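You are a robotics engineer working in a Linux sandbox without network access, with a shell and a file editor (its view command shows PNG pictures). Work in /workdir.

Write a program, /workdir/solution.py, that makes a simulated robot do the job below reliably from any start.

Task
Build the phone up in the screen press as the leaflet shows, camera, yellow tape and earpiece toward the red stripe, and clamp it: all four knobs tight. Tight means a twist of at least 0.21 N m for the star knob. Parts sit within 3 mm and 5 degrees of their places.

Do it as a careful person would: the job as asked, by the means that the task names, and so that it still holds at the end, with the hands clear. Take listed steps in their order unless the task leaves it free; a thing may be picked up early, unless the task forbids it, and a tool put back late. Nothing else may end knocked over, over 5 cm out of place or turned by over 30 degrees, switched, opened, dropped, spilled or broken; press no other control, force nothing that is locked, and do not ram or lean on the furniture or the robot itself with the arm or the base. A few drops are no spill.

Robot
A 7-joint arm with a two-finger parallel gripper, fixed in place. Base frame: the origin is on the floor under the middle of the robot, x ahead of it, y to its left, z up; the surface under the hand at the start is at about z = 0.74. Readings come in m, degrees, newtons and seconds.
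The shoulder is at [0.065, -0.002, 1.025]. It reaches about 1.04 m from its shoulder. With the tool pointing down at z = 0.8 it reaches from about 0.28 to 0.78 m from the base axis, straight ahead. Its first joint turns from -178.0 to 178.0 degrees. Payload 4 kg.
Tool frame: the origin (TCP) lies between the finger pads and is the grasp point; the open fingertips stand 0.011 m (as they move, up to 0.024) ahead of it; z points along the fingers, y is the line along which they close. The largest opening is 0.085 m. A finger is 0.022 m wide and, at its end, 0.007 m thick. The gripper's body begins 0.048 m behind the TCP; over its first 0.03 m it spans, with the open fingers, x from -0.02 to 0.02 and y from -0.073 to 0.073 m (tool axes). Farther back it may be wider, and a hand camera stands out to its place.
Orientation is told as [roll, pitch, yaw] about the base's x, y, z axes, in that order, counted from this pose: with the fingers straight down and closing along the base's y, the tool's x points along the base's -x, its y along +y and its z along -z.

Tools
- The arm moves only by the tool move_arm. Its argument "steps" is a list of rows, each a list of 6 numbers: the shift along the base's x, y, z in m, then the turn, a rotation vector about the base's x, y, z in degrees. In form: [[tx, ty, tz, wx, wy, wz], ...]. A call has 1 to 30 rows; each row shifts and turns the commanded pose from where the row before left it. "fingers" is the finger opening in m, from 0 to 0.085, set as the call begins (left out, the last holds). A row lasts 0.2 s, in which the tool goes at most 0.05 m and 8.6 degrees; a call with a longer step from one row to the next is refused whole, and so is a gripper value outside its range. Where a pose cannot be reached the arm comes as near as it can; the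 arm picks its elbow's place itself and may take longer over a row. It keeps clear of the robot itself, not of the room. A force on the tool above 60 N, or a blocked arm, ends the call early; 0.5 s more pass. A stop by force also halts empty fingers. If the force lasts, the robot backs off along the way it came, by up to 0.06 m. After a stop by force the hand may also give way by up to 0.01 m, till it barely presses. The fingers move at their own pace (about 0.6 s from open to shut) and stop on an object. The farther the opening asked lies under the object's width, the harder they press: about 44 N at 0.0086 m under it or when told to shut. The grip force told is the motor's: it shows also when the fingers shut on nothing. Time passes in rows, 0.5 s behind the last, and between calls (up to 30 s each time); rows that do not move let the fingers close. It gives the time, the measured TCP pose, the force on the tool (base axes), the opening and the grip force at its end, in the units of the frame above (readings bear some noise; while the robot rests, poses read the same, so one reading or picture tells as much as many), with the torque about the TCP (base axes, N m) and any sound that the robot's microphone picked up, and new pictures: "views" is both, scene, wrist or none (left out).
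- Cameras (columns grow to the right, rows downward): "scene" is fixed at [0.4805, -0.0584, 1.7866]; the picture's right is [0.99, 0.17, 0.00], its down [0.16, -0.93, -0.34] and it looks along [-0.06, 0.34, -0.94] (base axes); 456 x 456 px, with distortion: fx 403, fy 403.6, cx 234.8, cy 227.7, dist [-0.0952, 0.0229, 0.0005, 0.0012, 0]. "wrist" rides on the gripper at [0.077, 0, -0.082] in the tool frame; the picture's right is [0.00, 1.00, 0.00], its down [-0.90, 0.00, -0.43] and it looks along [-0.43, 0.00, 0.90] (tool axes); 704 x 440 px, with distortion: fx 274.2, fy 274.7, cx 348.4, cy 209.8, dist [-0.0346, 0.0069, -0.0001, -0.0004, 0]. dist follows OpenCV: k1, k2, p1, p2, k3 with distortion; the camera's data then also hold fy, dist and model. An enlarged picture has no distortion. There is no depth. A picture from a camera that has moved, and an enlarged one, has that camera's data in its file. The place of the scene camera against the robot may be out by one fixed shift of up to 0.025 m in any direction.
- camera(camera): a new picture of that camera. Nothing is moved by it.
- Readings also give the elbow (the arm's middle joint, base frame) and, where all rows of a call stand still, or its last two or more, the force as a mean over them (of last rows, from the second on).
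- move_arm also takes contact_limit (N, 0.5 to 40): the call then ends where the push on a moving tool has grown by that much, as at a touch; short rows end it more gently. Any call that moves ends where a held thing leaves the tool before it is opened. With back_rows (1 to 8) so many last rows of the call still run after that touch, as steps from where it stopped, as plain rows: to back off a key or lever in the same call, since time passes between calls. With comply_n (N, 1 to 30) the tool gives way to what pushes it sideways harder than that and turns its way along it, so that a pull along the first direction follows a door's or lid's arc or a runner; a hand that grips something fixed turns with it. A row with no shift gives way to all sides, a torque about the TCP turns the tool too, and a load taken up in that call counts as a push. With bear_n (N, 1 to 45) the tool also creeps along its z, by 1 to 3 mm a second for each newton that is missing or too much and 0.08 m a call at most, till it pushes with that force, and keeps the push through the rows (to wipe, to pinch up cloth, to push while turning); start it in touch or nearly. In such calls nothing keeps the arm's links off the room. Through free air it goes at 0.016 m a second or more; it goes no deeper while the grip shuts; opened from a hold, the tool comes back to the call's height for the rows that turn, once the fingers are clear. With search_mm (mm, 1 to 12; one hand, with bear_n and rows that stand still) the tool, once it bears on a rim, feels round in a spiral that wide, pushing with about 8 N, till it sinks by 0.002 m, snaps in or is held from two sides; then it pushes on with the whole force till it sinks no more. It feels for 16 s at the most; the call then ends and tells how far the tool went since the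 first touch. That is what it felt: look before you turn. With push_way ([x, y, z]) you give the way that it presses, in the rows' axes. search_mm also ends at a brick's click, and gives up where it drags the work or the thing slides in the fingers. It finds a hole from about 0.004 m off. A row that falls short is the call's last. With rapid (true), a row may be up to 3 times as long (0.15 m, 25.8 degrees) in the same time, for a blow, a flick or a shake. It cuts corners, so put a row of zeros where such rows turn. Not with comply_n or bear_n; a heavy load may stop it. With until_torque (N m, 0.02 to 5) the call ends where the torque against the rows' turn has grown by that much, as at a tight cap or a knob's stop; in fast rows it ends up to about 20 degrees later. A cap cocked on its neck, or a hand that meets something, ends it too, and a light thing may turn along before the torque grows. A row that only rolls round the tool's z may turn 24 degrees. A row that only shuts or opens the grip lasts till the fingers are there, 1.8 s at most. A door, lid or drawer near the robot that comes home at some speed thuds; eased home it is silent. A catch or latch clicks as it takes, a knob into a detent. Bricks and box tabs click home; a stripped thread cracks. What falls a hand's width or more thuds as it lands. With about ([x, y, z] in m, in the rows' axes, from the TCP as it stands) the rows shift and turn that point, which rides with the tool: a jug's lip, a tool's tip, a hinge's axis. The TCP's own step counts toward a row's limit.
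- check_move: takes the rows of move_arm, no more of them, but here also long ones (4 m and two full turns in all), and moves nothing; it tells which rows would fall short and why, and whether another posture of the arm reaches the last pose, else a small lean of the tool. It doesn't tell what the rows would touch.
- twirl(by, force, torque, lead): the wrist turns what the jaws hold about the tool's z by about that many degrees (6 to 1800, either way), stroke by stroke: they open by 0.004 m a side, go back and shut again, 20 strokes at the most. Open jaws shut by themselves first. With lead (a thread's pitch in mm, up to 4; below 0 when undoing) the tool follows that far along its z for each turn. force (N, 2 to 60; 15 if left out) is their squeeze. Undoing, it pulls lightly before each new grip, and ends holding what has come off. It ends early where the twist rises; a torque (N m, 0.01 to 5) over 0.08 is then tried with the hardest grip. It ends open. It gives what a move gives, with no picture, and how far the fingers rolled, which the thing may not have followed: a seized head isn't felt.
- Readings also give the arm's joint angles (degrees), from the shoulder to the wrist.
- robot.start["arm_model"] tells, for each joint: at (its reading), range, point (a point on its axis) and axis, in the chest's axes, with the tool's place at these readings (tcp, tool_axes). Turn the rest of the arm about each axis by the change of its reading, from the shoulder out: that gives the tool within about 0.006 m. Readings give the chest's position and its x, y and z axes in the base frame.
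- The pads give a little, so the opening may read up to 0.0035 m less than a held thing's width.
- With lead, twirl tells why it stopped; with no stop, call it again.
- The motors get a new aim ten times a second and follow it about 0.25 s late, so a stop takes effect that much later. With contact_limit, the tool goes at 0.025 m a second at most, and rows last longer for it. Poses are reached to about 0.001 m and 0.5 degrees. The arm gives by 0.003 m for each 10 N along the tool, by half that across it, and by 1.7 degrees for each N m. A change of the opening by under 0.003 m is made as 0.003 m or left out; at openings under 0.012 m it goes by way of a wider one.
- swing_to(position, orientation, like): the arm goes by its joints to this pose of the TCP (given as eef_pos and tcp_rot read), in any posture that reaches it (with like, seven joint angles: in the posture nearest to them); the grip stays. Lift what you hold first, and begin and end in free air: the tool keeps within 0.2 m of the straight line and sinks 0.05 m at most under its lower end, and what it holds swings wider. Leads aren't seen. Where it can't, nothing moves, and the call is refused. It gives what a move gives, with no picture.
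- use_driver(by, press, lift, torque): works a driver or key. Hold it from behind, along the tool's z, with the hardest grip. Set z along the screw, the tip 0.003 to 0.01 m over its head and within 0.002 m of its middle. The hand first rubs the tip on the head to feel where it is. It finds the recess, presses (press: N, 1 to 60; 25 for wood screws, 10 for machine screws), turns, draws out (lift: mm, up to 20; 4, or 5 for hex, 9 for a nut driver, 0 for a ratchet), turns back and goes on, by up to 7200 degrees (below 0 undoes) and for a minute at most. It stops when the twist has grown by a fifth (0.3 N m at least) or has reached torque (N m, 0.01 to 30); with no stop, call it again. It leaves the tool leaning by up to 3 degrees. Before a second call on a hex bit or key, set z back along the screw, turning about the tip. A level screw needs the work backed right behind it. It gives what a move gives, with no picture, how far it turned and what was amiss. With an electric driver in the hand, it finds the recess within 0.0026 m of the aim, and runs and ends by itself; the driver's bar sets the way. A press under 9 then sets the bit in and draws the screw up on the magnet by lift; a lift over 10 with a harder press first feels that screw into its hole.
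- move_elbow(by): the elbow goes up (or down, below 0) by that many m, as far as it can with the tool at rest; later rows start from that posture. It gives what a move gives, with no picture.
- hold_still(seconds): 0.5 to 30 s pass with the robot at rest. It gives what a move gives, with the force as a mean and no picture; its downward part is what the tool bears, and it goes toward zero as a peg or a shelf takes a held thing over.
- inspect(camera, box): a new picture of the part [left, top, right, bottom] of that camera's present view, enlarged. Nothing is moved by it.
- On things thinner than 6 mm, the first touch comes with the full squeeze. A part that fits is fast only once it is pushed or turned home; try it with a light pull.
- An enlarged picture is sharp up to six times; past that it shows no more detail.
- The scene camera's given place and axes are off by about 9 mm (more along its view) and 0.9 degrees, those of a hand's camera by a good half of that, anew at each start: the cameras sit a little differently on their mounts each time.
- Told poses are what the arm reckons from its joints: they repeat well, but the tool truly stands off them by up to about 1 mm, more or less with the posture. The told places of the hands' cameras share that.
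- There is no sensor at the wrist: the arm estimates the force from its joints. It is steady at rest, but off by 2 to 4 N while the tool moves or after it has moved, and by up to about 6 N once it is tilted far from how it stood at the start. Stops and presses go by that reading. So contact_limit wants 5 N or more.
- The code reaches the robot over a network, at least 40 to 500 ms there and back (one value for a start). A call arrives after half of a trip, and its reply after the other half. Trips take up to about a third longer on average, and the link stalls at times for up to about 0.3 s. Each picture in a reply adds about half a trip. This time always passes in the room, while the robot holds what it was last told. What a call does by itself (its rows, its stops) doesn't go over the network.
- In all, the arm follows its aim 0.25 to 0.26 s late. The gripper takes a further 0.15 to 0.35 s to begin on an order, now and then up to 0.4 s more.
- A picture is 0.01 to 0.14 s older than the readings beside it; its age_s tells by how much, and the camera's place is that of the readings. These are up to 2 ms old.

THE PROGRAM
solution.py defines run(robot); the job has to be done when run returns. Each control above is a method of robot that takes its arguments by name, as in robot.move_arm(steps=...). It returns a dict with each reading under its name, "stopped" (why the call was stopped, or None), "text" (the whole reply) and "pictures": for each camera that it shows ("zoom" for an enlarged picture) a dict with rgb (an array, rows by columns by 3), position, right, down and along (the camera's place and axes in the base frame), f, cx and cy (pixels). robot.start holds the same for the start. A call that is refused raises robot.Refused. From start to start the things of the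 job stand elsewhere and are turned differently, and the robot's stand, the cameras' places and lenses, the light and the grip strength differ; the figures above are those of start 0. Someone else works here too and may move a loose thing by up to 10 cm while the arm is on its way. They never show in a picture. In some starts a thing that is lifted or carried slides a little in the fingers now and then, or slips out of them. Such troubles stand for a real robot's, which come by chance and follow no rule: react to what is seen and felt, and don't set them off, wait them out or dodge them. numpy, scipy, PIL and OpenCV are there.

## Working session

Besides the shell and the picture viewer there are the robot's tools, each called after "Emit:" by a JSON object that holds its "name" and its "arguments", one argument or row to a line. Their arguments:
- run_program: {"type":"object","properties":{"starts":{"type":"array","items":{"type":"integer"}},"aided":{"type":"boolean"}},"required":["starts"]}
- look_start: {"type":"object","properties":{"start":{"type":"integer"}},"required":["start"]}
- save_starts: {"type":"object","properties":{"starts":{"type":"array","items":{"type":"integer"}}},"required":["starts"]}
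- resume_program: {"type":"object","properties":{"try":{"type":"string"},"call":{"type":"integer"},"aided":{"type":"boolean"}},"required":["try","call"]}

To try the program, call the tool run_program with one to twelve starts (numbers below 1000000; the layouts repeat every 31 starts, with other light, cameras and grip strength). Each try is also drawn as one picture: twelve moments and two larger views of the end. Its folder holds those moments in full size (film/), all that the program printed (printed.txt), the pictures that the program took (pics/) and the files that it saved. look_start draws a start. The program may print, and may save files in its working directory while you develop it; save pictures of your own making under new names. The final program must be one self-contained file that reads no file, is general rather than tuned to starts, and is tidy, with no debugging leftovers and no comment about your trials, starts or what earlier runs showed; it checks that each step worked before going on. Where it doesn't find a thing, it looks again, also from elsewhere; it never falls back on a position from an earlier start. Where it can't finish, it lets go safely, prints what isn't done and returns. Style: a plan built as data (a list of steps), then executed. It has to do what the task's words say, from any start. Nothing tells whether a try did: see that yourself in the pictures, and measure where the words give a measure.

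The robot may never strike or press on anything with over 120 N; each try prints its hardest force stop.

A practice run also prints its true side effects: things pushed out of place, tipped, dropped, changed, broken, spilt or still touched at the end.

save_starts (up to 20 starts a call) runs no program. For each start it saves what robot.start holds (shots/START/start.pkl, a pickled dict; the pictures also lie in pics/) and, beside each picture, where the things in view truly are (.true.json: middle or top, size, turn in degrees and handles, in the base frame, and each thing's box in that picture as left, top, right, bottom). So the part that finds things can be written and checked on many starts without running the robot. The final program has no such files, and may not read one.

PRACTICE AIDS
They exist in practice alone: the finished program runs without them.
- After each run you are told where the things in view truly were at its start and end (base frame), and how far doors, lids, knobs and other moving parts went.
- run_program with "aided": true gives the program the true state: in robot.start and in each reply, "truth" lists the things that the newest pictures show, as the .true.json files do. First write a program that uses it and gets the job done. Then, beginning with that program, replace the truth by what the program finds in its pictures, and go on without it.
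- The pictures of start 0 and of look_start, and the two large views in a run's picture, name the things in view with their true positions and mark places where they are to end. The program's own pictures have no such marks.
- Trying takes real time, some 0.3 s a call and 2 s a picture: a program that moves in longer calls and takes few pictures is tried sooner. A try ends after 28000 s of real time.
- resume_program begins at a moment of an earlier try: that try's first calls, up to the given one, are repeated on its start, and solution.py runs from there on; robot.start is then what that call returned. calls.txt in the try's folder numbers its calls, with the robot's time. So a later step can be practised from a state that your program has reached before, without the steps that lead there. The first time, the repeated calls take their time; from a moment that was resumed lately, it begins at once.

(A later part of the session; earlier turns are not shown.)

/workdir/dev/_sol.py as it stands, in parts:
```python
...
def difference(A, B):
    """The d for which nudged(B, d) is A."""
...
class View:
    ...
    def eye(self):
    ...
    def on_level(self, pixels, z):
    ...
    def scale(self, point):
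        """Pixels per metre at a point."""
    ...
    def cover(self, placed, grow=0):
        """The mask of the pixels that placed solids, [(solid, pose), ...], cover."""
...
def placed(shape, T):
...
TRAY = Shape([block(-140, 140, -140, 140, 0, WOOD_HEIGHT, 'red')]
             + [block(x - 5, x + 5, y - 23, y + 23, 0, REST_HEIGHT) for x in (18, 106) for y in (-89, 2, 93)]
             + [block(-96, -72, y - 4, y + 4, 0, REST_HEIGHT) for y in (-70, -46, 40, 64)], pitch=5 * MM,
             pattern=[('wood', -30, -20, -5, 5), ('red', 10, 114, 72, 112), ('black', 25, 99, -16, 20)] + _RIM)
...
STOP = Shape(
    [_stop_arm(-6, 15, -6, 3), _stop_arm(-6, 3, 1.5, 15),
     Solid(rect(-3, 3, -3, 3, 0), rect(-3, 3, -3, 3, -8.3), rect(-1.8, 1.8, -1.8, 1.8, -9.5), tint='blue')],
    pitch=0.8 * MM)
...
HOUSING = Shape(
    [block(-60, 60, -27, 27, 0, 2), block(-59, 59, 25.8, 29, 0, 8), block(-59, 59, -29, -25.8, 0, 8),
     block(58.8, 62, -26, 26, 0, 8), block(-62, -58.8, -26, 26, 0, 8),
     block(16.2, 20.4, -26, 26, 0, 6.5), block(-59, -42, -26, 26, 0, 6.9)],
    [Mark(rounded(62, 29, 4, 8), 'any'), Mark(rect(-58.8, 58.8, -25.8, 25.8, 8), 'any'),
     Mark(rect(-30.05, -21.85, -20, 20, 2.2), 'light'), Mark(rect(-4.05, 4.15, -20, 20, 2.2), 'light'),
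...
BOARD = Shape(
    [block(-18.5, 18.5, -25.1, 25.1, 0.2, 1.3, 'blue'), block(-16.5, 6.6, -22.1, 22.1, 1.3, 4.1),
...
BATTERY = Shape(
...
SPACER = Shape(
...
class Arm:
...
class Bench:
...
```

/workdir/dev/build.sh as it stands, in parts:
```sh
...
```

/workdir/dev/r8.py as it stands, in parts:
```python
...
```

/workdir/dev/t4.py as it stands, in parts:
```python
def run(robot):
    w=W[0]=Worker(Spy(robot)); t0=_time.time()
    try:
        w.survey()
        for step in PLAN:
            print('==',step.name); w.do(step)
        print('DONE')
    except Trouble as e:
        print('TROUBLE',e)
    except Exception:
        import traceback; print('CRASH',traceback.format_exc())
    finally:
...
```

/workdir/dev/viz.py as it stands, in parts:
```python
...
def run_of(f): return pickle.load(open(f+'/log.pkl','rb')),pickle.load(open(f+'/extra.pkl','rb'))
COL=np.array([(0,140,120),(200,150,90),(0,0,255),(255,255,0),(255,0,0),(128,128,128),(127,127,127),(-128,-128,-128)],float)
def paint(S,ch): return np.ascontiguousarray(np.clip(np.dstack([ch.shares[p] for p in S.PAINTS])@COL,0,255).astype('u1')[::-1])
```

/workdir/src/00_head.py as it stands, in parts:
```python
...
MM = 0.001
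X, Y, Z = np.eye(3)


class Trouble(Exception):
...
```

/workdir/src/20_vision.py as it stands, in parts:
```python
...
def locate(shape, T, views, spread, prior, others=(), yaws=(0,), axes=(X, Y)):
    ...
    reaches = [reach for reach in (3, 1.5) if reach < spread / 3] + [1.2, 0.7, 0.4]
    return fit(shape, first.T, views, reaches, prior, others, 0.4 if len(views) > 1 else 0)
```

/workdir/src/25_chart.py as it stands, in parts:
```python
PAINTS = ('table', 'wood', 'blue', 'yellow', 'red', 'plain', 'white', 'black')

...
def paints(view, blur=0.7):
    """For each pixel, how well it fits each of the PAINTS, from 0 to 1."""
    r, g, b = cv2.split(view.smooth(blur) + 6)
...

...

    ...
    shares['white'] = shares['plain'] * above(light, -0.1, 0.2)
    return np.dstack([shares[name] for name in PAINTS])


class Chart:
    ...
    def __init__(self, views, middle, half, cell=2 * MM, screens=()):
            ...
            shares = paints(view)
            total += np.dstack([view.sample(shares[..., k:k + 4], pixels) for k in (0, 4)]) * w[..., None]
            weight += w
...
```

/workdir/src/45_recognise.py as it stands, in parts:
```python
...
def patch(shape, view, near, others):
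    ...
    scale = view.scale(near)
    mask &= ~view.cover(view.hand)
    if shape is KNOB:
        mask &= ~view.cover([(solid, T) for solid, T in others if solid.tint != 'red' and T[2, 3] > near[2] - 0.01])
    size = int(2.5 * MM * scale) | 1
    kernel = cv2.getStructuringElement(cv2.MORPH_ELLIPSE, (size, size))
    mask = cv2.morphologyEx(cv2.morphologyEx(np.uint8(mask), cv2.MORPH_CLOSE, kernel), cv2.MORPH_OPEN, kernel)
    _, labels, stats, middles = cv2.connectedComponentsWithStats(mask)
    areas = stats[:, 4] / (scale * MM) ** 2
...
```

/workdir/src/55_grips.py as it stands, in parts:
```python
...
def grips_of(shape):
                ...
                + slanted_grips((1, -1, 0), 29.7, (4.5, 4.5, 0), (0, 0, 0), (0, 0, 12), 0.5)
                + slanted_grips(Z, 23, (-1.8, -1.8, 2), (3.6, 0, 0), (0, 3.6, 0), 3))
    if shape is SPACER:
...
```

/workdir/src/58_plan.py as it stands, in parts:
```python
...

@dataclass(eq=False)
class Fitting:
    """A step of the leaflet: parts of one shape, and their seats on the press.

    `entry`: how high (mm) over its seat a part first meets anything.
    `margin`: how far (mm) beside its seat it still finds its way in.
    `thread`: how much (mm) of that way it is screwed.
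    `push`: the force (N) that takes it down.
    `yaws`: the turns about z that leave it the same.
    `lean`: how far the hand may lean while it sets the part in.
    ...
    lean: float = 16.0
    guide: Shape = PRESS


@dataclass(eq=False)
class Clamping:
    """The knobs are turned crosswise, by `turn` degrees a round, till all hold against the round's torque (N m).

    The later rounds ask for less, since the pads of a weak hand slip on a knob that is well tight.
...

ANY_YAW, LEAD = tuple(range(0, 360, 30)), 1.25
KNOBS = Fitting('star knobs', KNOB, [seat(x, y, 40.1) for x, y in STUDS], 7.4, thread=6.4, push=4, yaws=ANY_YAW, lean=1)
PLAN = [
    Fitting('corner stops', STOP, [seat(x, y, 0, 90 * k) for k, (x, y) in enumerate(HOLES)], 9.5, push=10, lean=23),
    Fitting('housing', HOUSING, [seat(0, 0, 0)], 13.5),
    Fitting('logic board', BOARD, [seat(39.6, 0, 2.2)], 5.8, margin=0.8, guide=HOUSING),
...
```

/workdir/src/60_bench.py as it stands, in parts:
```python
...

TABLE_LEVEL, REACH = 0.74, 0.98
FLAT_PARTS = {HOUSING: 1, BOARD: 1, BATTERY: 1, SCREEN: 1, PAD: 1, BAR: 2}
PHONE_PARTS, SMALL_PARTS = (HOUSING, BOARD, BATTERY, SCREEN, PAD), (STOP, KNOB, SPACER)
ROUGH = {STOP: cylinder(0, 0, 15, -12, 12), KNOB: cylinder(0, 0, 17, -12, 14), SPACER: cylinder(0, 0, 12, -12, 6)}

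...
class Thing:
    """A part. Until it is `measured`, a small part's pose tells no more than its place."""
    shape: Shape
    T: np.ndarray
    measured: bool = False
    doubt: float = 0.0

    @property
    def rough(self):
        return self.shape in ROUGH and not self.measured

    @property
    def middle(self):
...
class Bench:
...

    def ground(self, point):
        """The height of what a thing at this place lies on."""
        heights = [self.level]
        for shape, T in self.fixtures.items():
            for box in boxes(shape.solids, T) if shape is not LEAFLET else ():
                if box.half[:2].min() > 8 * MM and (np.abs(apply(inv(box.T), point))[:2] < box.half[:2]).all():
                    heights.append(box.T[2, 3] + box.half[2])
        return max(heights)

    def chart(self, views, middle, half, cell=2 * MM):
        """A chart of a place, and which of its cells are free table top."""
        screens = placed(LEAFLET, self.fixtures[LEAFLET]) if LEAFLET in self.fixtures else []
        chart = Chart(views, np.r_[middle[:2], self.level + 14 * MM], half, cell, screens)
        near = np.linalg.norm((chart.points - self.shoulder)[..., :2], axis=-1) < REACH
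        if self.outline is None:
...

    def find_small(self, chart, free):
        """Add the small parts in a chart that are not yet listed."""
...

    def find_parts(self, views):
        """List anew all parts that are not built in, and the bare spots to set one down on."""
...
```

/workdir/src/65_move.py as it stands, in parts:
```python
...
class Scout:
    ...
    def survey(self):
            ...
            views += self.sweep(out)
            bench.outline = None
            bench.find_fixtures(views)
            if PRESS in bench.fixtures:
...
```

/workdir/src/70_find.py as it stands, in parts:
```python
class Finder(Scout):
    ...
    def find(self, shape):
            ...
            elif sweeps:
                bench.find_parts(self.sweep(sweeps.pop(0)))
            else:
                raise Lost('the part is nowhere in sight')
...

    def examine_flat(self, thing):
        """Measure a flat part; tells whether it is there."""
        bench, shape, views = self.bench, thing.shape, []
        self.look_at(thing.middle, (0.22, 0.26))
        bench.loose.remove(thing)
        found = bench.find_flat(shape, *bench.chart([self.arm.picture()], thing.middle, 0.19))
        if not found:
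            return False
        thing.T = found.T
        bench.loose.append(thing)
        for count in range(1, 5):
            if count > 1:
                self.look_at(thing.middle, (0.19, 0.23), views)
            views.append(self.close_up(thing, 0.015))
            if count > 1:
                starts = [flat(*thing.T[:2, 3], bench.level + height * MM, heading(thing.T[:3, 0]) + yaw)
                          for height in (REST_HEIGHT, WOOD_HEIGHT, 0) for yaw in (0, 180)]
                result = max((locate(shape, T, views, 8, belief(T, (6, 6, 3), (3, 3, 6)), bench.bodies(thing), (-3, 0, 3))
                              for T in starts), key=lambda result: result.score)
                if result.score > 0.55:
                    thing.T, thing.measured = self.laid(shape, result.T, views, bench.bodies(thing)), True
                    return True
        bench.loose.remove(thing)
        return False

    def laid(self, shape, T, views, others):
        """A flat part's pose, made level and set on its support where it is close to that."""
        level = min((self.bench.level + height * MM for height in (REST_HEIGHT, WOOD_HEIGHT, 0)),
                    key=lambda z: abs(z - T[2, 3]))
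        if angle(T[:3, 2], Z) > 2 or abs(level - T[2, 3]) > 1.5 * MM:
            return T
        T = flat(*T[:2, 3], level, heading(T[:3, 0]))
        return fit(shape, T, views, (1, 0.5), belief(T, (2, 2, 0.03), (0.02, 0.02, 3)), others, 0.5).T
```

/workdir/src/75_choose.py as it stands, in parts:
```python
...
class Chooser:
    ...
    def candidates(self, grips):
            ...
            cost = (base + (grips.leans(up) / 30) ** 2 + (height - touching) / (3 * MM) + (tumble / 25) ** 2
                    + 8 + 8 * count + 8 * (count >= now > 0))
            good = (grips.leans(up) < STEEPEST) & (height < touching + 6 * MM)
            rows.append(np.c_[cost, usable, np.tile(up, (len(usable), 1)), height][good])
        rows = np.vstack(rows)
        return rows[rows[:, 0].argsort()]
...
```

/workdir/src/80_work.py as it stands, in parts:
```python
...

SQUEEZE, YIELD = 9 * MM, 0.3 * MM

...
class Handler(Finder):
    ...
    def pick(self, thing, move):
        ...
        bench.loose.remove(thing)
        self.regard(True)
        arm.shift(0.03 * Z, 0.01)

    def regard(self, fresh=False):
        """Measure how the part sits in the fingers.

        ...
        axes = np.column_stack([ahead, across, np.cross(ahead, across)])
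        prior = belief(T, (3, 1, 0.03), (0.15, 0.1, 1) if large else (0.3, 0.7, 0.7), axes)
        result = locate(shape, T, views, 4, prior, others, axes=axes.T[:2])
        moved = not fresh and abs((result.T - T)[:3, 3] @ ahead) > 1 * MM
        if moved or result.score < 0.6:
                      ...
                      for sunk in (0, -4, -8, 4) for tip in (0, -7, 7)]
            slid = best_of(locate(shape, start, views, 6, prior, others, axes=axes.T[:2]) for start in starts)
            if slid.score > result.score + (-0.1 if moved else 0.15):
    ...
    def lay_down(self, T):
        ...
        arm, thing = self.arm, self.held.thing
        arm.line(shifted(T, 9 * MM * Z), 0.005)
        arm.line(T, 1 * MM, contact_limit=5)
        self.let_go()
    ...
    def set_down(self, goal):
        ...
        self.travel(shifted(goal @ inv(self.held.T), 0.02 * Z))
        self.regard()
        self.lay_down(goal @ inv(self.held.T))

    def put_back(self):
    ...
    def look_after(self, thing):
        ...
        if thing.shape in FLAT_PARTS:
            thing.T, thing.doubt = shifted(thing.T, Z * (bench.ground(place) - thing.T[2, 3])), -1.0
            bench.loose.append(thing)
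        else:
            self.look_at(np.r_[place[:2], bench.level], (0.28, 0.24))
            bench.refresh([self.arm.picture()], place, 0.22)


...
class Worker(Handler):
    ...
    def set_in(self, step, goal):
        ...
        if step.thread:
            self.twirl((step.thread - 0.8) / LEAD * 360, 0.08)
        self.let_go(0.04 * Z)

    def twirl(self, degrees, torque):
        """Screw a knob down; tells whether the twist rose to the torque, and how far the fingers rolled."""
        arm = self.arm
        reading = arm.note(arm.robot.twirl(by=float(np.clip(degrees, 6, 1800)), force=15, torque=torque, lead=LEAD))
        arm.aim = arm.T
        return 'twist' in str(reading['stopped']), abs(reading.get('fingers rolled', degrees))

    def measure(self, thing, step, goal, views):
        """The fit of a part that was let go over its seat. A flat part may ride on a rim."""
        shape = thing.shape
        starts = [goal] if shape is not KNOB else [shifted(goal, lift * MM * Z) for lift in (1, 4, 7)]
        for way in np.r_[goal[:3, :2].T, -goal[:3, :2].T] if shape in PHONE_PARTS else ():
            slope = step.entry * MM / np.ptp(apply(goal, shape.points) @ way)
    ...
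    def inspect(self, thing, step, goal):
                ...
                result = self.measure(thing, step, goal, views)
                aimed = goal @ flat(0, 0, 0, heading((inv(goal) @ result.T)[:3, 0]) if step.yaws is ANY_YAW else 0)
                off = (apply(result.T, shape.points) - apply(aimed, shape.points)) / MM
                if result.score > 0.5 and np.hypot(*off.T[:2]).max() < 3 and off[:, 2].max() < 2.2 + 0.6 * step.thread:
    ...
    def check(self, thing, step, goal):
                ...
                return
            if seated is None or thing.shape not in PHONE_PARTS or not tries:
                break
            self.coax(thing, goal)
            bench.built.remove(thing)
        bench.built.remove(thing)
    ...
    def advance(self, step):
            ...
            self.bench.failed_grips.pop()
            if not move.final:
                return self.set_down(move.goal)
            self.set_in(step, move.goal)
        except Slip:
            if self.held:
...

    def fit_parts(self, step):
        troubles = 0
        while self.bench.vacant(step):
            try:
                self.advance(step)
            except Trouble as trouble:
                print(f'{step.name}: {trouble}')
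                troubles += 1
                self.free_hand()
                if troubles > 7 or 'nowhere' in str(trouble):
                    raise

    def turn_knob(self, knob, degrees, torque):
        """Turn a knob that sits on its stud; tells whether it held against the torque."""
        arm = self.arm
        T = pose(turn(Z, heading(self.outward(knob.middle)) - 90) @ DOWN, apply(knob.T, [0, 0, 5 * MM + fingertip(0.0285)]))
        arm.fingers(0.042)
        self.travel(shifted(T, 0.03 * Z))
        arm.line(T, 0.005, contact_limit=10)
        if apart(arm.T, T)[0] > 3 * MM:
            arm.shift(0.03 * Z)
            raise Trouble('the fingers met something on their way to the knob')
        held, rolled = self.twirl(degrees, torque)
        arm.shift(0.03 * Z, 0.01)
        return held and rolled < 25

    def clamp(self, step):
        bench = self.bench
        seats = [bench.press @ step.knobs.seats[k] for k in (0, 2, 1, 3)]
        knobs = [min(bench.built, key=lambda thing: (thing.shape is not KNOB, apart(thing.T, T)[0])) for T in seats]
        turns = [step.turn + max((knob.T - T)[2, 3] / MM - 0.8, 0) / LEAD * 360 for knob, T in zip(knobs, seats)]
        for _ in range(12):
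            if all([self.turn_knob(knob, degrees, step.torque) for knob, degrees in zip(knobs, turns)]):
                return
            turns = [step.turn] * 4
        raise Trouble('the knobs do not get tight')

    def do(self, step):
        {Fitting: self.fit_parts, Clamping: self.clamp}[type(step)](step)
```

View /workdir/dev/m.png

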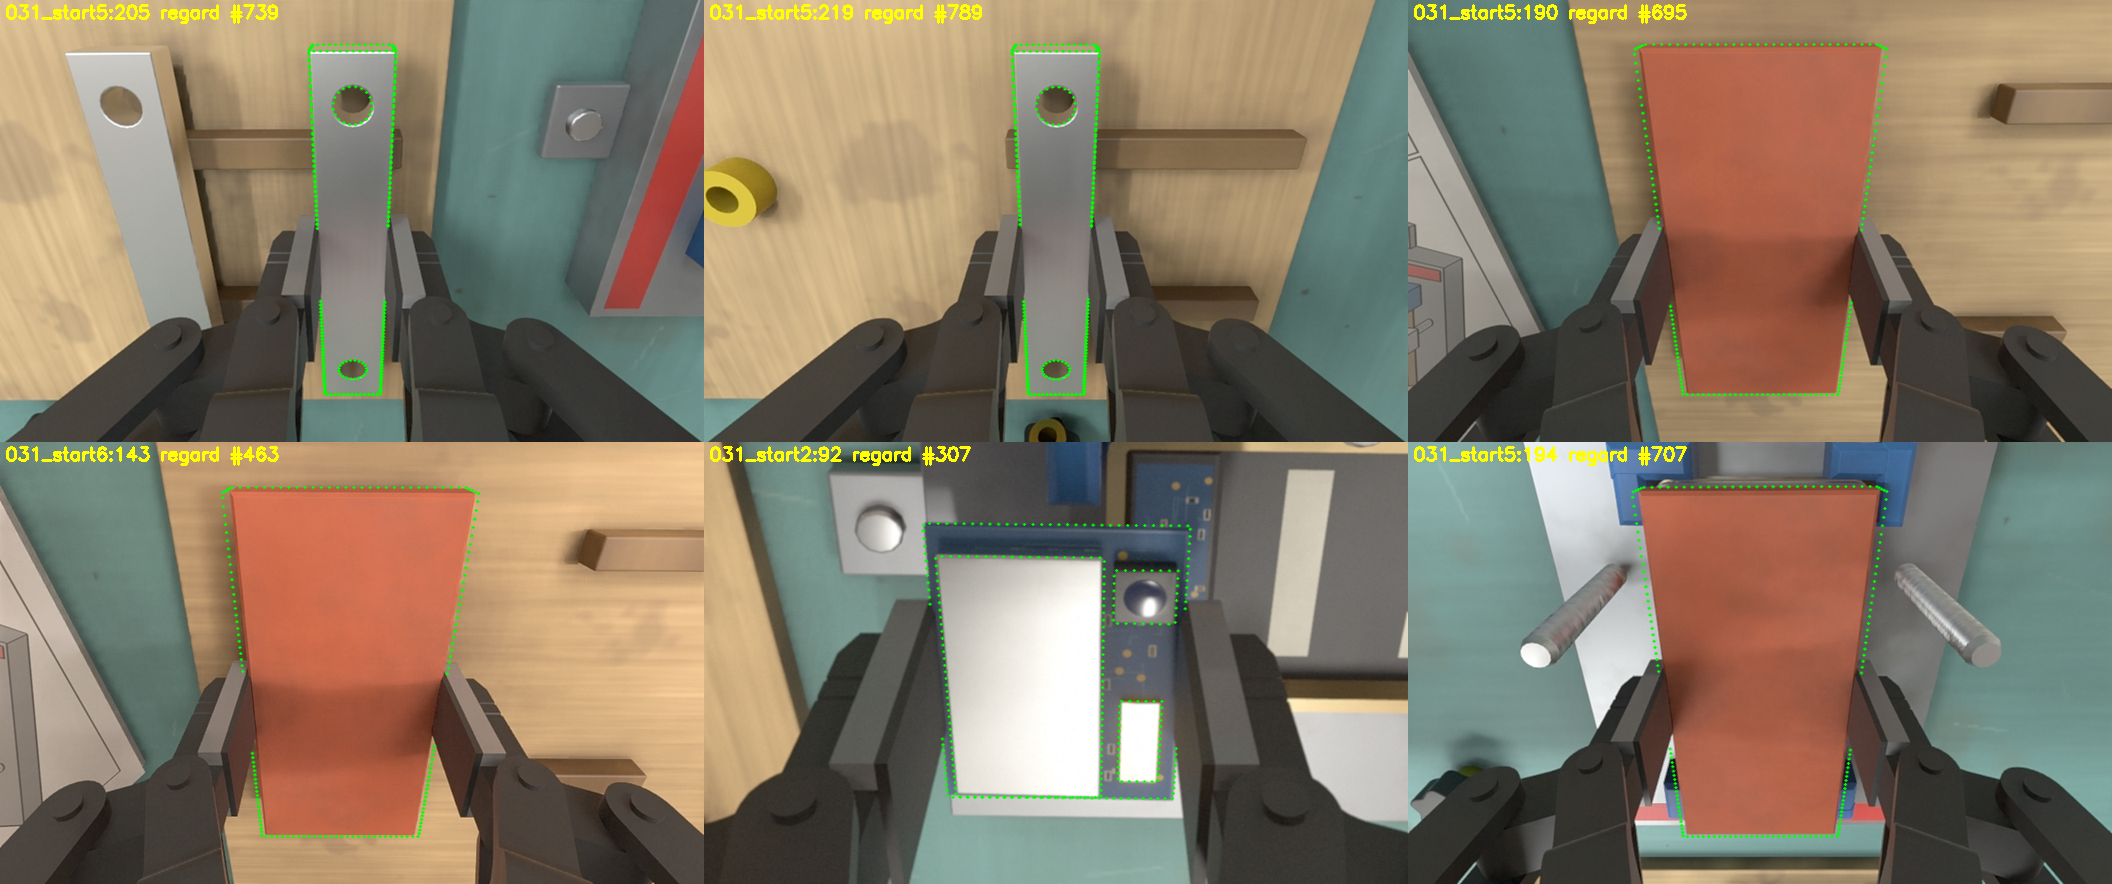

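```bash
cd /workdir; cat > dev/ed.py <<'EOF'
def sub(f,a,b,n=1):
    f='/workdir/src/'+f if not f.startswith(('/','dev')) else f
    s=open(f).read(); assert s.count(a)>=1,(f,a); assert n==0 or s.count(a)==n,(f,a,s.count(a)); open(f,'w').write(s.replace(a,b))
def between(f,a,b,new):
    f='/workdir/src/'+f if not f.startswith(('/','dev')) else f
    s=open(f).read(); assert s.count(a)==1,(f,a,s.count(a)); i=s.index(a); j=s.index(b,i+1) if b else len(s); open(f,'w').write(s[:i]+new+s[j:])
EOF
python3 - <<'EOF'
import sys; sys.path.insert(0,'/workdir/dev')
from ed import *
sub('20_vision.py','''    return fit(shape, first.T, views, reaches, prior, others, 0.4 if len(views) > 1 else 0)
''','''    return fit(shape, first.T, views, reaches, prior, others, 0.4 if len(views) > 1 else 0)


def hunt(shape, guesses, views, spread, others):
    """Fits of a flat shape that lies near one of many poses, at any tilt: first to one picture, then to all."""
    starts = []
    for result in sorted((slide(shape, T, views[:1], spread, others) for T in guesses), key=lambda f: -f.score):
        if len(starts) < 8 and all(np.greater(apart(result.T, T), (7 * MM, 5)).any() for T in starts):
            starts.append(result.T)
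    for T in starts:
        T = fit(shape, T, views[:1], (4, 3, 2, 1), belief(T, (10, 10, 5), (12, 12, 8)), others).T
        ray = unit(views[0].eye - T[:3, 3])
        T = slide(shape, T, views[1:], 15, others, (ray, 0.1 * np.cross(ray, X))).T
        yield fit(shape, T, views, (4, 2.5, 1.5, 1, 0.5), belief(T, (5, 5, 5), (12, 12, 5)), others, 0.4)
''')
sub('60_bench.py','''    """A part. Until it is `measured`, a small part's pose tells no more than its place."""
    shape: Shape
    T: np.ndarray
    measured: bool = False
    doubt: float = 0.0
''','''    """A part. Until it is `measured`, a small part's pose tells no more than its place.

    The part with the least `doubt` is taken first. `tried` lists the ways in which it was set down.
    """
    shape: Shape
    T: np.ndarray
    measured: bool = False
    doubt: float = 0.0
    fallen: bool = False
    tried: list = field(default_factory=list)
''')
between('60_bench.py','    def ground(self, point):','    def chart(','''    def ground(self, point):
        """The height of what a thing at this place lies on."""
        heights = [self.level]
        supports = [(shape, T) for shape, T in self.fixtures.items() if shape is not LEAFLET]
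        supports += [(thing.shape, thing.T) for thing in self.built if thing.shape in FLAT_PARTS]
        for shape, T in supports:
            for box in boxes(shape.solids, T) if gap(T[:3, 3], point) < shape.radius else ():
                if box.half[:2].min() > 8 * MM and (np.abs(apply(inv(box.T), point))[:2] < box.half[:2]).all():
                    heights.append(box.T[2, 3] + box.half[2])
        return max(heights)

''')
between('70_find.py','    def examine_flat(self, thing):','    def laid(','''    def examine_flat(self, thing):
        """Measure a flat part; tells whether it is there."""
        bench, shape, views = self.bench, thing.shape, []
        self.look_at(thing.middle, (0.22, 0.26))
        bench.loose.remove(thing)
        found = bench.find_flat(shape, *bench.chart([self.arm.picture()], thing.middle, 0.19))
        if found and not (thing.fallen and gap(found.middle, thing.middle) > 0.06):
            thing.T = found.T
        elif found:
            bench.loose.append(found)
        if not (found or thing.fallen):
            return False
        bench.loose.append(thing)
        for count in range(1, 5):
            if count > 1:
                self.look_at(thing.middle, (0.19, 0.23), views)
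            views.append(self.close_up(thing, 0.04 if thing.fallen else 0.02))
            T = self.place_flat(thing, views, 0.7 if count < 3 else 0.55) if count > 1 else None
            if T is not None:
                thing.T, thing.measured, thing.fallen = self.laid(shape, T, views, bench.bodies(thing)), True, False
                return True
        bench.loose.remove(thing)
        return False

    def place_flat(self, thing, views, needed):
        """A flat part's pose in its pictures, or None. It lies level as a rule, but may have fallen askew."""
        bench, shape, others = self.bench, thing.shape, self.bench.bodies(thing)
        twins = [other.middle for other in bench.built + bench.loose if other.shape is shape and other is not thing]

        def guess(height, yaw):
            return flat(*thing.T[:2, 3], bench.level + height * MM, heading(thing.T[:3, 0]) + yaw)

        def worth(result):
            alone = all(np.linalg.norm(apply(result.T, shape.middle) - twin) > 8 * MM for twin in twins)
            return min(result.score, 1.6 * result.worst) * alone

        fits = [locate(shape, T, views, 8, belief(T, (6, 6, 3), (3, 3, 6)), others, (-3, 0, 3))
                for T in (guess(height, yaw) for height in (REST_HEIGHT, WOOD_HEIGHT, 0) for yaw in (0, 180))]
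        if max(map(worth, fits)) < 0.72:
            levels = [bench.ground(thing.middle + way) - bench.level for way in circle(0, 0, 40, 0, 8)]
            heights = np.arange(min(levels) / MM, max(levels) / MM + 25, 8)
            fits += hunt(shape, [guess(height, yaw) for height in heights for yaw in range(-24, 25, 3)], views, 30, others)
        best = max(fits, key=worth)
        return best.T if worth(best) > needed else None

''')
# repeated set-downs
sub('75_choose.py','''                    + 8 + 8 * count + 8 * (count >= now > 0))
''','''                    + 8 + 8 * count + 8 * (count >= now > 0))
            for axis, before in self.thing.tried:
                cost = cost + 6 * (np.abs(grips.poses[:, :3, 1] @ axis) > 0.9) * (angle(up, before) < 25)
''')
sub('55_grips.py','(3.6, 0, 0), (0, 3.6, 0), 3))','(3.6, 0, 0), (0, 3.6, 0), 6))')
sub('80_work.py','''            if not move.final:
                return self.set_down(move.goal)
''','''            if not move.final:
                thing.tried.append((move.grip[:3, 1], move.goal[2, :3]))
                return self.set_down(move.goal)
''')
# pick: a careful lift
sub('80_work.py','''        self.regard(True)
        arm.shift(0.03 * Z, 0.01)
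''','''        self.regard(True)
        if not arm.shift(0.012 * Z, 0.004, contact_limit=20):
            raise Trouble('the part is stuck')
        arm.shift(0.018 * Z, 0.01)
''')
# regard: spin
sub('80_work.py','''        prior = belief(T, (3, 1, 0.03), (0.15, 0.1, 1) if large else (0.3, 0.7, 0.7), axes)
        result = locate(shape, T, views, 4, prior, others, axes=axes.T[:2])
''','''
        def near(start, spread, prior):
            prior, yaws = (spinning(prior), SPINS[KNOB] - 30) if shape is KNOB else (prior, (0,))
            return locate(shape, start, views, spread, prior, others, yaws, axes.T[:2])

        result = near(T, 4, belief(T, (3, 1, 0.03), (0.15, 0.1, 1) if large else (0.3, 0.7, 0.7), axes))
''')
sub('80_work.py','best_of(locate(shape, start, views, 6, prior, others, axes=axes.T[:2]) for start in starts)','best_of(near(start, 6, prior) for start in starts)')
sub('80_work.py','''            self.regard()
            T = self.sight(guide)''','''            self.regard()
            goal = step.nearest(goal, arm.T @ held.T)
            T = self.sight(guide)''')
sub('80_work.py','''                aimed = goal @ flat(0, 0, 0, heading((inv(goal) @ result.T)[:3, 0]) if step.yaws is ANY_YAW else 0)
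''','''                aimed = step.nearest(goal, result.T)
''')
sub('58_plan.py','''    guide: Shape = PRESS

''','''    guide: Shape = PRESS

    def nearest(self, goal, T):
        """A seat, turned like pose T if the part is round."""
        return goal @ flat(0, 0, 0, heading((inv(goal) @ T)[:3, 0]) if self.yaws is ANY_YAW else 0)

''')
sub('58_plan.py','''ANY_YAW, LEAD = tuple(range(0, 360, 30)), 1.25
''','')
sub('58_plan.py','''@dataclass(eq=False)
class Fitting:''','''ANY_YAW, LEAD = tuple(range(0, 360, 30)), 1.25


@dataclass(eq=False)
class Fitting:''')
sub('80_work.py','''            thing.T, thing.doubt = shifted(thing.T, Z * (bench.ground(place) - thing.T[2, 3])), -1.0
''','''            thing.T, thing.doubt, thing.fallen = flat(*place[:2], bench.ground(place), heading(thing.T[:3, 0])), -1.0, True
''')
sub('80_work.py','self.twirl((step.thread - 0.8) / LEAD * 360, 0.08)','self.twirl(step.thread / 2 / LEAD * 360, FREE_TWIST)')
sub('80_work.py','SQUEEZE, YIELD = 9 * MM, 0.3 * MM','SQUEEZE, YIELD, FREE_TWIST = 9 * MM, 0.3 * MM, 0.08')
between('80_work.py','    def twirl(self, degrees, torque):','    def measure(','''    def twirl(self, degrees, torque):
        """Screw a knob down; tells whether the twist rose to the torque, and how far the fingers rolled."""
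        arm, rolled = self.arm, 0.0
        for _ in range(4):
            reading = arm.note(arm.robot.twirl(by=float(min(degrees - rolled, 1800)), force=15, torque=torque, lead=LEAD))
            arm.aim = arm.T
            rolled += abs(reading.get('fingers rolled', degrees))
            if reading['stopped'] or rolled > degrees - 100:
                break
        return 'twist' in str(reading['stopped']), rolled

''')
sub('80_work.py','''            if seated is None or thing.shape not in PHONE_PARTS or not tries:
                break
            self.coax(thing, goal)
''','''            on_stud = thing.shape is KNOB and gap(thing.T[:3, 3], goal[:3, 3]) < 3 * MM
            if seated is None or not tries or not (on_stud or thing.shape in PHONE_PARTS):
                break
            if on_stud:
                self.turn_knob(thing, 720, FREE_TWIST)
            else:
                self.coax(thing, goal)
''')
between('80_work.py','    def fit_parts(self, step):',None,'''    def fit_parts(self, step):
        for _ in range(8 + 8 * len(step.seats)):
            try:
                self.advance(step)
            except Lost:
                raise
            except Trouble as trouble:
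                print(f'{step.name}: {trouble}; trying again')
                self.free_hand()
            if not self.bench.vacant(step):
                return
        raise Trouble('too many tries')

    def turn_knob(self, knob, degrees, torque):
        """Turn a knob that sits on its stud; tells whether it held against the torque."""
        arm = self.arm
        T = pose(turn(Z, heading(self.outward(knob.middle)) - 90) @ DOWN, apply(knob.T, [0, 0, 5 * MM + fingertip(0.0285)]))
        arm.fingers(0.042)
        self.travel(shifted(T, 0.03 * Z))
        arm.line(T, 0.005, contact_limit=10)
        if apart(arm.T, T)[0] > 3 * MM:
            arm.shift(0.03 * Z)
            raise Trouble('the fingers met something on their way to the knob')
        held, rolled = self.twirl(degrees, torque)
        left = knob.T[2, 3] - (self.bench.press @ KNOBS.seats[0])[2, 3]
        knob.T = shifted(knob.T, -Z * min(rolled / 360 * LEAD * MM, left))
        arm.shift(0.03 * Z, 0.01)
        return held and rolled < 35

    def clamp(self, step):
        bench = self.bench
        seats = [bench.press @ step.knobs.seats[k] for k in (0, 2, 1, 3)]
        knobs = [min(bench.built, key=lambda thing: (thing.shape is not KNOB, apart(thing.T, T)[0])) for T in seats]
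        for torque in step.torques:
            turns = [step.turn + max((knob.T - T)[2, 3] / MM - 0.8, 0) / LEAD * 360 for knob, T in zip(knobs, seats)]
            try:
                if all([self.turn_knob(knob, degrees, torque) for knob, degrees in zip(knobs, turns)]):
                    break
            except Trouble as trouble:
                print(f'{step.name}: {trouble}; trying again')
        else:
            raise Trouble('the knobs do not get tight')
        if not all(self.inspect(knob, replace(step.knobs, thread=0), T) for knob, T in zip(knobs, seats)):
            raise Trouble('a knob is tight, but not seen to bear on its spacer')

    def do(self, step):
        {Surveying: self.take_stock, Fitting: self.fit_parts, Clamping: self.clamp}[type(step)](step)

    def take_stock(self, step):
        for left in range(step.tries - 1, -1, -1):
            try:
                return self.survey()
            except Trouble as trouble:
                if not left:
                    raise
                print(f'{step.name}: {trouble}; trying again')

    def retire(self):
        """Put down what is held and take the hand clear."""
        try:
            self.free_hand()
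            self.travel(self.aloft(heading(self.outward(self.arm.T[:3, 3])), 0.45))
        except Trouble as trouble:
            print(f'going clear: {trouble}')
            if self.held:
                self.lay_down(shifted(self.arm.T, Z * (self.bench.level + 0.03 - self.arm.T[2, 3])))
            self.arm.shift(0.08 * Z, 0.01, contact_limit=10)
''')
sub('58_plan.py','''@dataclass(eq=False)
class Fitting:''','''@dataclass(eq=False)
class Surveying:
    """The press, the other fixtures and the parts are found."""
    name: str
    tries: int


@dataclass(eq=False)
class Fitting:''')
sub('58_plan.py','''PLAN = [
''','''PLAN = [
    Surveying('survey', tries=3),
''')
open('/workdir/src/90_run.py','w').write('''def run(robot):
    worker, steps = Worker(robot), list(PLAN)
    try:
        while steps:
            worker.do(steps[0])
            print('done:', steps.pop(0).name)
    except (Trouble, robot.Refused) as trouble:
        print(f'stopped: {trouble}')
        print('not done:', ', '.join(step.name for step in steps))
    worker.retire()
''')
s=open('/workdir/src/80_work.py').read(); open('/workdir/src/80_work.py','w').write(s.rstrip('\n')+'\n\n\n')
open('/workdir/dev/t4.py','w').write('''

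_run=run
_W=Worker.__init__
def _init(self,robot):
    _W(self,robot); W[0]=self
Worker.__init__=_init
def run(robot):
    t0=_time.time()
    try:
        _run(Spy(robot))
    except Exception:
        import traceback; print('CRASH',traceback.format_exc())
    finally:
        w=W[0]
        print('t',w.arm.reading['t'],'real',_time.time()-t0,'cpu',_time.process_time())
        save(bench=dump_bench(w.bench),mount=w.arm.mount,offset=w.arm.offset,camera=w.arm.camera)
        print('\\n'*3000)
''')
EOF
dev/build.sh dev/rec.py dev/t4.py; python3 -m pyflakes solution.py 2>/dev/null | head; sed -n '/def free_hand/,/def fit_parts/p' src/80_work.py
```

```text
2347 solution.py
    def free_hand(self):
        if self.held:
            thing = self.held.thing
            try:
                self.put_back()
            except Slip:
                self.let_go(0.05 * Z)
                self.look_after(thing)

    def fit_parts(self, step):
```

```bash
cd /workdir; python3 - <<'EOF'
import sys; sys.path.insert(0,'/workdir/dev')
from ed import *
sub('80_work.py','''            try:
                self.advance(step)
            except Lost:
                raise
            except Trouble as trouble:
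                print(f'{step.name}: {trouble}; trying again')
                self.free_hand()
''','''            try:
                self.free_hand()
                self.advance(step)
            except Lost:
                raise
            except Trouble as trouble:
                print(f'{step.name}: {trouble}; trying again')
''')
sub('80_work.py','arm.line(shifted(T, 9 * MM * Z), 0.005)\n','arm.line(shifted(T, 9 * MM * Z), 0.005, contact_limit=10)\n')
sub('65_move.py','''            bench.outline = None
''','''            bench.outline, bench.fixtures = None, {}
''')
# dim paint
sub('25_chart.py',"'plain', 'white', 'black')","'plain', 'white', 'black', 'dim')")
sub('25_chart.py','''    return np.dstack([shares[name] for name in PAINTS])
''','''    cell = 2 * MM * view.scale(view.on_level([view.size / 2], TABLE_LEVEL)[0])
    coarse = cv2.resize(light, None, fx=1 / cell, fy=1 / cell, interpolation=cv2.INTER_AREA)
    around = cv2.morphologyEx(coarse, cv2.MORPH_CLOSE, cv2.getStructuringElement(cv2.MORPH_ELLIPSE, (19, 19)))
    shares['dim'] = shares['plain'] * above(cv2.resize(around, light.shape[::-1]) - light, 0.1, 0.3)
    return np.dstack([shares[name] for name in PAINTS])
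''')
sub('25_chart.py','"""For each pixel, how well it fits each of the PAINTS, from 0 to 1."""','"""For each pixel, how well it fits each of the PAINTS, from 0 to 1. Dim is darker than all around it."""')
sub('25_chart.py','for k in (0, 4)])','for k in (0, 4, 8)])')
sub('60_bench.py','TABLE_LEVEL, REACH = 0.74, 0.98\n','')
sub('00_head.py','X, Y, Z = np.eye(3)\n','X, Y, Z = np.eye(3)\nTABLE_LEVEL, REACH = 0.74, 0.98\n')
sub('45_recognise.py','''    mask &= ~view.cover(view.hand)
    if shape is KNOB:
        mask &= ~view.cover([(solid, T) for solid, T in others if solid.tint != 'red' and T[2, 3] > near[2] - 0.01])
''','''    if shape is KNOB:
        grey = view.cover([(solid, T) for solid, T in others if solid.tint != 'red' and T[2, 3] > TABLE_LEVEL + 0.005])
        mask &= ~grey | (shares[..., PAINTS.index('dim')] + shares[..., PAINTS.index('yellow')] > 0.5)
        mask &= ~view.cover([(solid, T) for solid, T in others if solid.tint in ('dark', 'yellow')])
    mask &= ~view.cover(view.hand)
''')
between('60_bench.py','    def chart(self','        near = np','''    def chart(self, views, middle, half, cell=2 * MM, height=14 * MM, screens=()):
        """A chart of a place, and which of its cells are free table top."""
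        leaflet = placed(LEAFLET, self.fixtures[LEAFLET]) if LEAFLET in self.fixtures else []
        chart = Chart(views, np.r_[middle[:2], self.level + height], half, cell, leaflet + list(screens))
''')
between('60_bench.py','    def find_small(self','    def find_parts(','''    def add_blobs(self, shape, chart, paint, ground, bare):
        """List the blobs of paint with the size of a small part and ground around them, as far as parts are missing."""
        core, least, most = BLOBS[shape]
        size = int(core * MM / chart.cell) | 1
        kernel = cv2.getStructuringElement(cv2.MORPH_ELLIPSE, (size, size))
        count, labels = cv2.connectedComponents(cv2.morphologyEx(np.uint8(paint > 0.5), cv2.MORPH_OPEN, kernel))
        found = []
        for blob in (labels == k for k in range(1, count)):
            middle, area = chart.points[blob].mean(0), blob.sum() * (chart.cell / MM) ** 2
            away = np.linalg.norm(chart.points - middle, axis=-1) / MM
            ring = (away > 21) & (away < 27) & bare
            quality = (paint[blob].mean() * ground[ring].sum() / max(ring.sum(), 1)
                       * min(self.inland(middle) / 0.03 + 0.7, 1)
                       * 0.75 ** sum(kind is shape and gap(place, middle) < 0.02 for kind, place in self.duds))
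            listed = any(gap(thing.middle, middle) < 17 * MM for thing in self.loose
                         if thing.shape is shape or (thing.shape, shape) == (KNOB, SPACER))
            if least < area < most and away[blob].max() < 35 and quality > 0.35 and not listed:
                found.append(Thing(shape, flat(*middle[:2], self.ground(middle) + 12 * MM), doubt=1 - quality))
        self.loose += sorted(found, key=lambda thing: thing.doubt)[:max(self.missing(shape), 0)]

    def find_small(self, chart, free):
        """Add the small parts that lie on the table, the tray or the rack."""
        bare = ~chart.inside(self.press, 99, 70) & ~chart.inside(self.press, 118, 15)
        for thing in self.built + self.loose:
            if thing.shape in FLAT_PARTS:
                bare &= ~chart.inside(thing.T, *(thing.shape.points.max(0)[:2] / MM + 4))
        for shape in SMALL_PARTS:
            paint = chart.shares[SMALL_PAINTS[shape][0]] * (free & bare)
            self.add_blobs(shape, chart, paint, chart.shares['ground'] + chart.shares['blue'], bare)

    def find_strays(self, shape, views):
        """Add the small parts of a shape that have fallen on the press or on the parts that wait on the tray."""
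        alike = [thing for thing in self.built + self.loose
                 if thing.shape is shape or (thing in self.loose and thing.shape in (HOUSING, BOARD, BATTERY, KNOB))]
        screens = [(solid, thing.T) for thing in alike for solid in thing.solids]
        for place in (self.fixtures[fixture] for fixture in (PRESS, TRAY) if fixture in self.fixtures):
            if self.missing(shape) > 0:
                chart, free = self.chart(views, place[:3, 3], 0.17, height=0.032, screens=screens)
                paint = chart.shares['dim' if shape is KNOB else SMALL_PAINTS[shape][0]] * free
                self.add_blobs(shape, chart, paint, 0.6 * (1 - paint), free)

    def refresh(self, views, middle, half=0.14):
        """Bring the list of the small parts about a place up to date."""
        for thing in [thing for thing in self.loose if thing.shape in SMALL_PARTS and gap(thing.middle, middle) < half]:
            spot, _ = self.chart(views, thing.middle, 9 * MM, height=thing.middle[2] - self.level)
            if spot.seen.all() and sum(spot.shares[paint] for paint in SMALL_PAINTS[thing.shape]).mean() < 0.25:
                self.loose.remove(thing)
        self.find_small(*self.chart(views, middle, half))

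''')
sub('60_bench.py','ROUGH = {','BLOBS = {STOP: (6, 110, 1400), KNOB: (10, 190, 1900), SPACER: (3, 130, 1100)}\nROUGH = {')
sub('70_find.py','''                bench.find_parts(self.sweep(sweeps.pop(0)))
''','''                views = self.sweep(sweeps.pop(0))
                bench.find_parts(views)
                if shape in SMALL_PARTS:
                    bench.find_strays(shape, views)
''')
sub('80_work.py','''            bench.refresh([self.arm.picture()], place, 0.22)
''','''            views = [self.arm.picture()]
            bench.refresh(views, place, 0.22)
            bench.find_strays(thing.shape, views)
''')
EOF
sed -i 's/(-128,-128,-128)\],float)/(-128,-128,-128),(120,-100,120)],float)/' dev/viz.py
python3 dev/r8.py 031_start2:273 031_start9:316 031_start5:337 031_start8:5
```

```text
(no output)
```

View /workdir/dev/m.png

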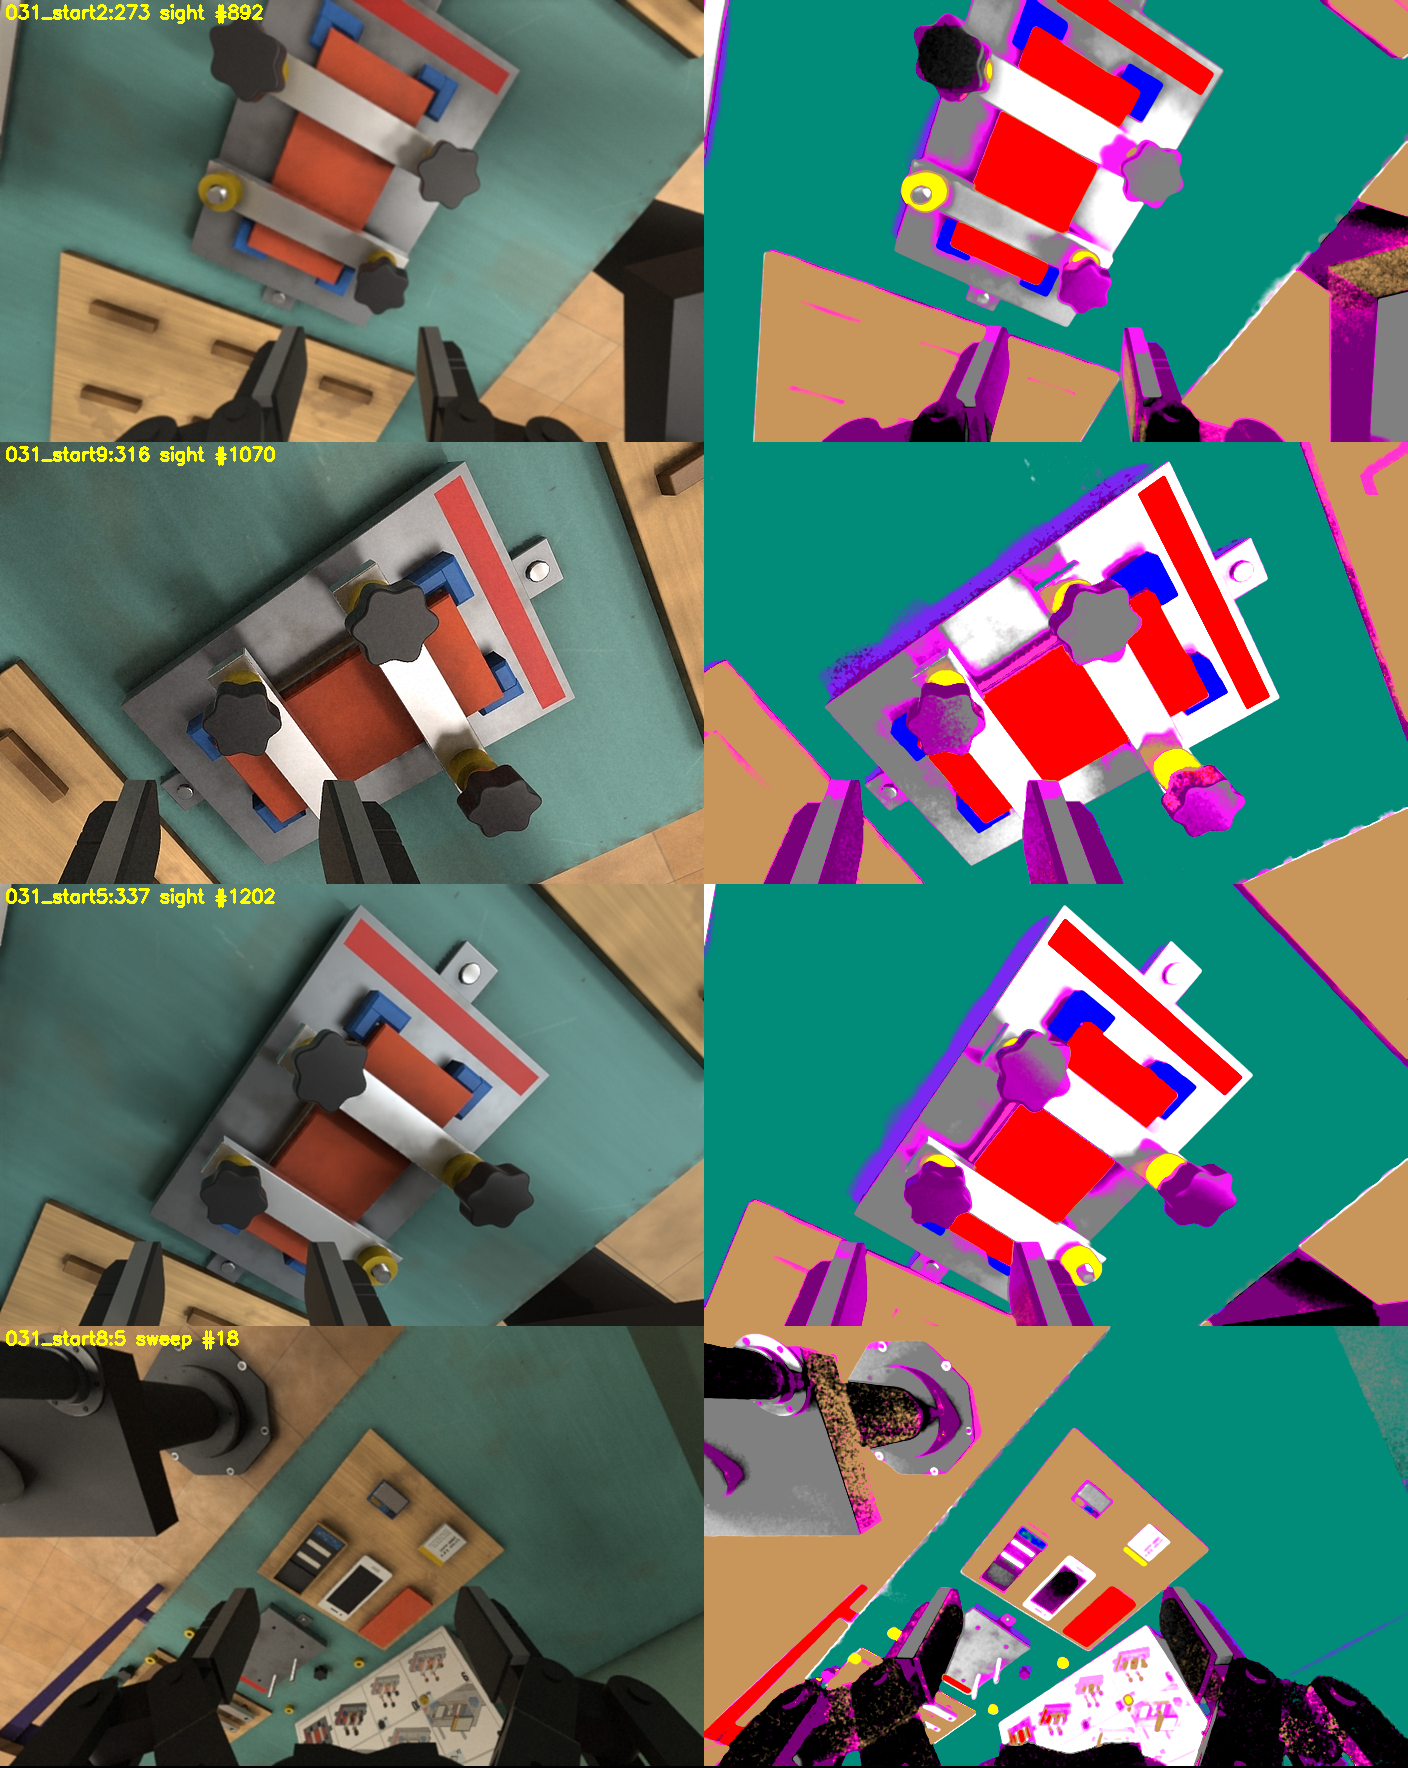

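```bash
cd /workdir; sed -i 's/(cv2.MORPH_ELLIPSE, (19, 19))/(cv2.MORPH_ELLIPSE, (25, 25))/' src/25_chart.py; cat > dev/e2.py <<'EOF'
# offline smoke test of the finders on a logged run
import sys,time; sys.path.insert(0,'dev')
from viz import *
S=load('89'); np.set_printoptions(suppress=True,precision=1,linewidth=170)
nm=lambda sh:[n for n in dir(S) if getattr(S,n) is sh][0]
L,E=run_of(glob.glob('runs/%s*'%sys.argv[1])[0])
sw=[l for l in L[:20] if l['tag']=='sweep']; vs=views_of(S,sw,E['mount'])
b=bench_of(S,E['bench']); b.built=[]; t=time.time(); b.find_parts(vs); print([nm(t.shape)[:3] for t in b.loose],time.time()-t)
for sh in S.SMALL_PARTS:
    k=[t for t in b.loose if t.shape is sh][-1]; b.loose.remove(k); n=len(b.loose); b.find_strays(sh,vs); print(nm(sh),[(t.middle*1e3,t.doubt) for t in b.loose[n:]]); b.loose=b.loose[:n]+[k]
b.refresh(vs[:1],b.press[:3,3],.22); print(len(b.loose))
class F(S.Finder):
    def __init__(s): pass
f=F()
for k,l in enumerate(L[:-1]):
    if l['tag']=='examine_flat' and L[k+1]['tag']!='examine_flat':
        b=f.bench=bench_of(S,L[k+1]['bench']); vs=views_of(S,L[k-1:k+1])
        if not [t for t in b.loose if t.shape in S.FLAT_PARTS]: continue
        c=vs[-1].on_level([vs[-1].size/2],.755)[0]
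        th=min((t for t in b.loose if t.shape in S.FLAT_PARTS),key=lambda t:S.gap(t.middle,c)); T0=th.T
        for d in ((0,0,0),(18,-14,15)):
            th.T=T0@S.flat(d[0]*1e-3,d[1]*1e-3,0,d[2]); t=time.time(); T=f.place_flat(th,vs,.55)
            print(nm(th.shape),d,None if T is None else S.difference(T,T0)*[1e3,1e3,1e3,57,57,57],'%.1fs'%(time.time()-t))
EOF
python3 dev/e2.py 031_start8; dev/build.sh dev/rec.py dev/t4.py
```

```text
['HOU', 'BOA', 'BAT', 'SCR', 'PAD', 'BAR', 'BAR', 'STO', 'STO', 'STO', 'STO', 'KNO', 'KNO', 'KNO', 'KNO', 'SPA', 'SPA', 'SPA', 'SPA'] 5.858489036560059
STOP [(array([163.4, 494.4, 760.5]), np.float64(0.5397361049568075))]
KNOB [(array([536.6, 511. , 752.5]), np.float64(0.47190136045921505))]
SPACER [(array([188. , 635.5, 760.5]), np.float64(0.47647793240017366))]
19
HOUSING (0, 0, 0) [-0.  -0.  -0.1 -0.2  0.1  0. ] 0.7s
HOUSING (18, -14, 15) [-0.  -0.  -0.1 -0.2  0.1  0. ] 2.5s
BOARD (0, 0, 0) [ 0.   0.   0.1  0.3  0.3 -0. ] 0.5s
BOARD (18, -14, 15) [ 0.   0.   0.1  0.3  0.3 -0. ] 2.0s
BATTERY (0, 0, 0) [-0.   0.  -0.2  0.   0.1  0. ] 0.5s
BATTERY (18, -14, 15) [-0.  -0.  -0.2 -0.   0.1  0. ] 2.0s
SCREEN (0, 0, 0) [-0.  -0.  -0.2 -0.1  0.   0. ] 0.5s
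SCREEN (18, -14, 15) [-0.  -0.  -0.1 -0.1  0.   0. ] 2.2s
PAD (0, 0, 0) [-0.   0.  -1.   0.5 -0.1 -0.1] 0.4s
PAD (18, -14, 15) [-0.   0.  -1.   0.6 -0.1 -0.1] 1.3s
BAR (0, 0, 0) [ -0.1  -0.   -0.6   0.2  -0.  179.1] 0.7s
BAR (18, -14, 15) [-0.1 -0.  -0.6  0.   0.1 -0. ] 2.6s
BAR (0, 0, 0) [-20.5 -20.4  -0.2  -0.1  -0.    0. ] 2.6s
BAR (18, -14, 15) None 2.5s
BAR (0, 0, 0) [-0.   0.1 -0.4  0.1  0.4  0. ] 0.7s
BAR (18, -14, 15) [-0.   0.1 -0.4  0.1  0.4  0. ] 2.5s
2372 solution.py
```

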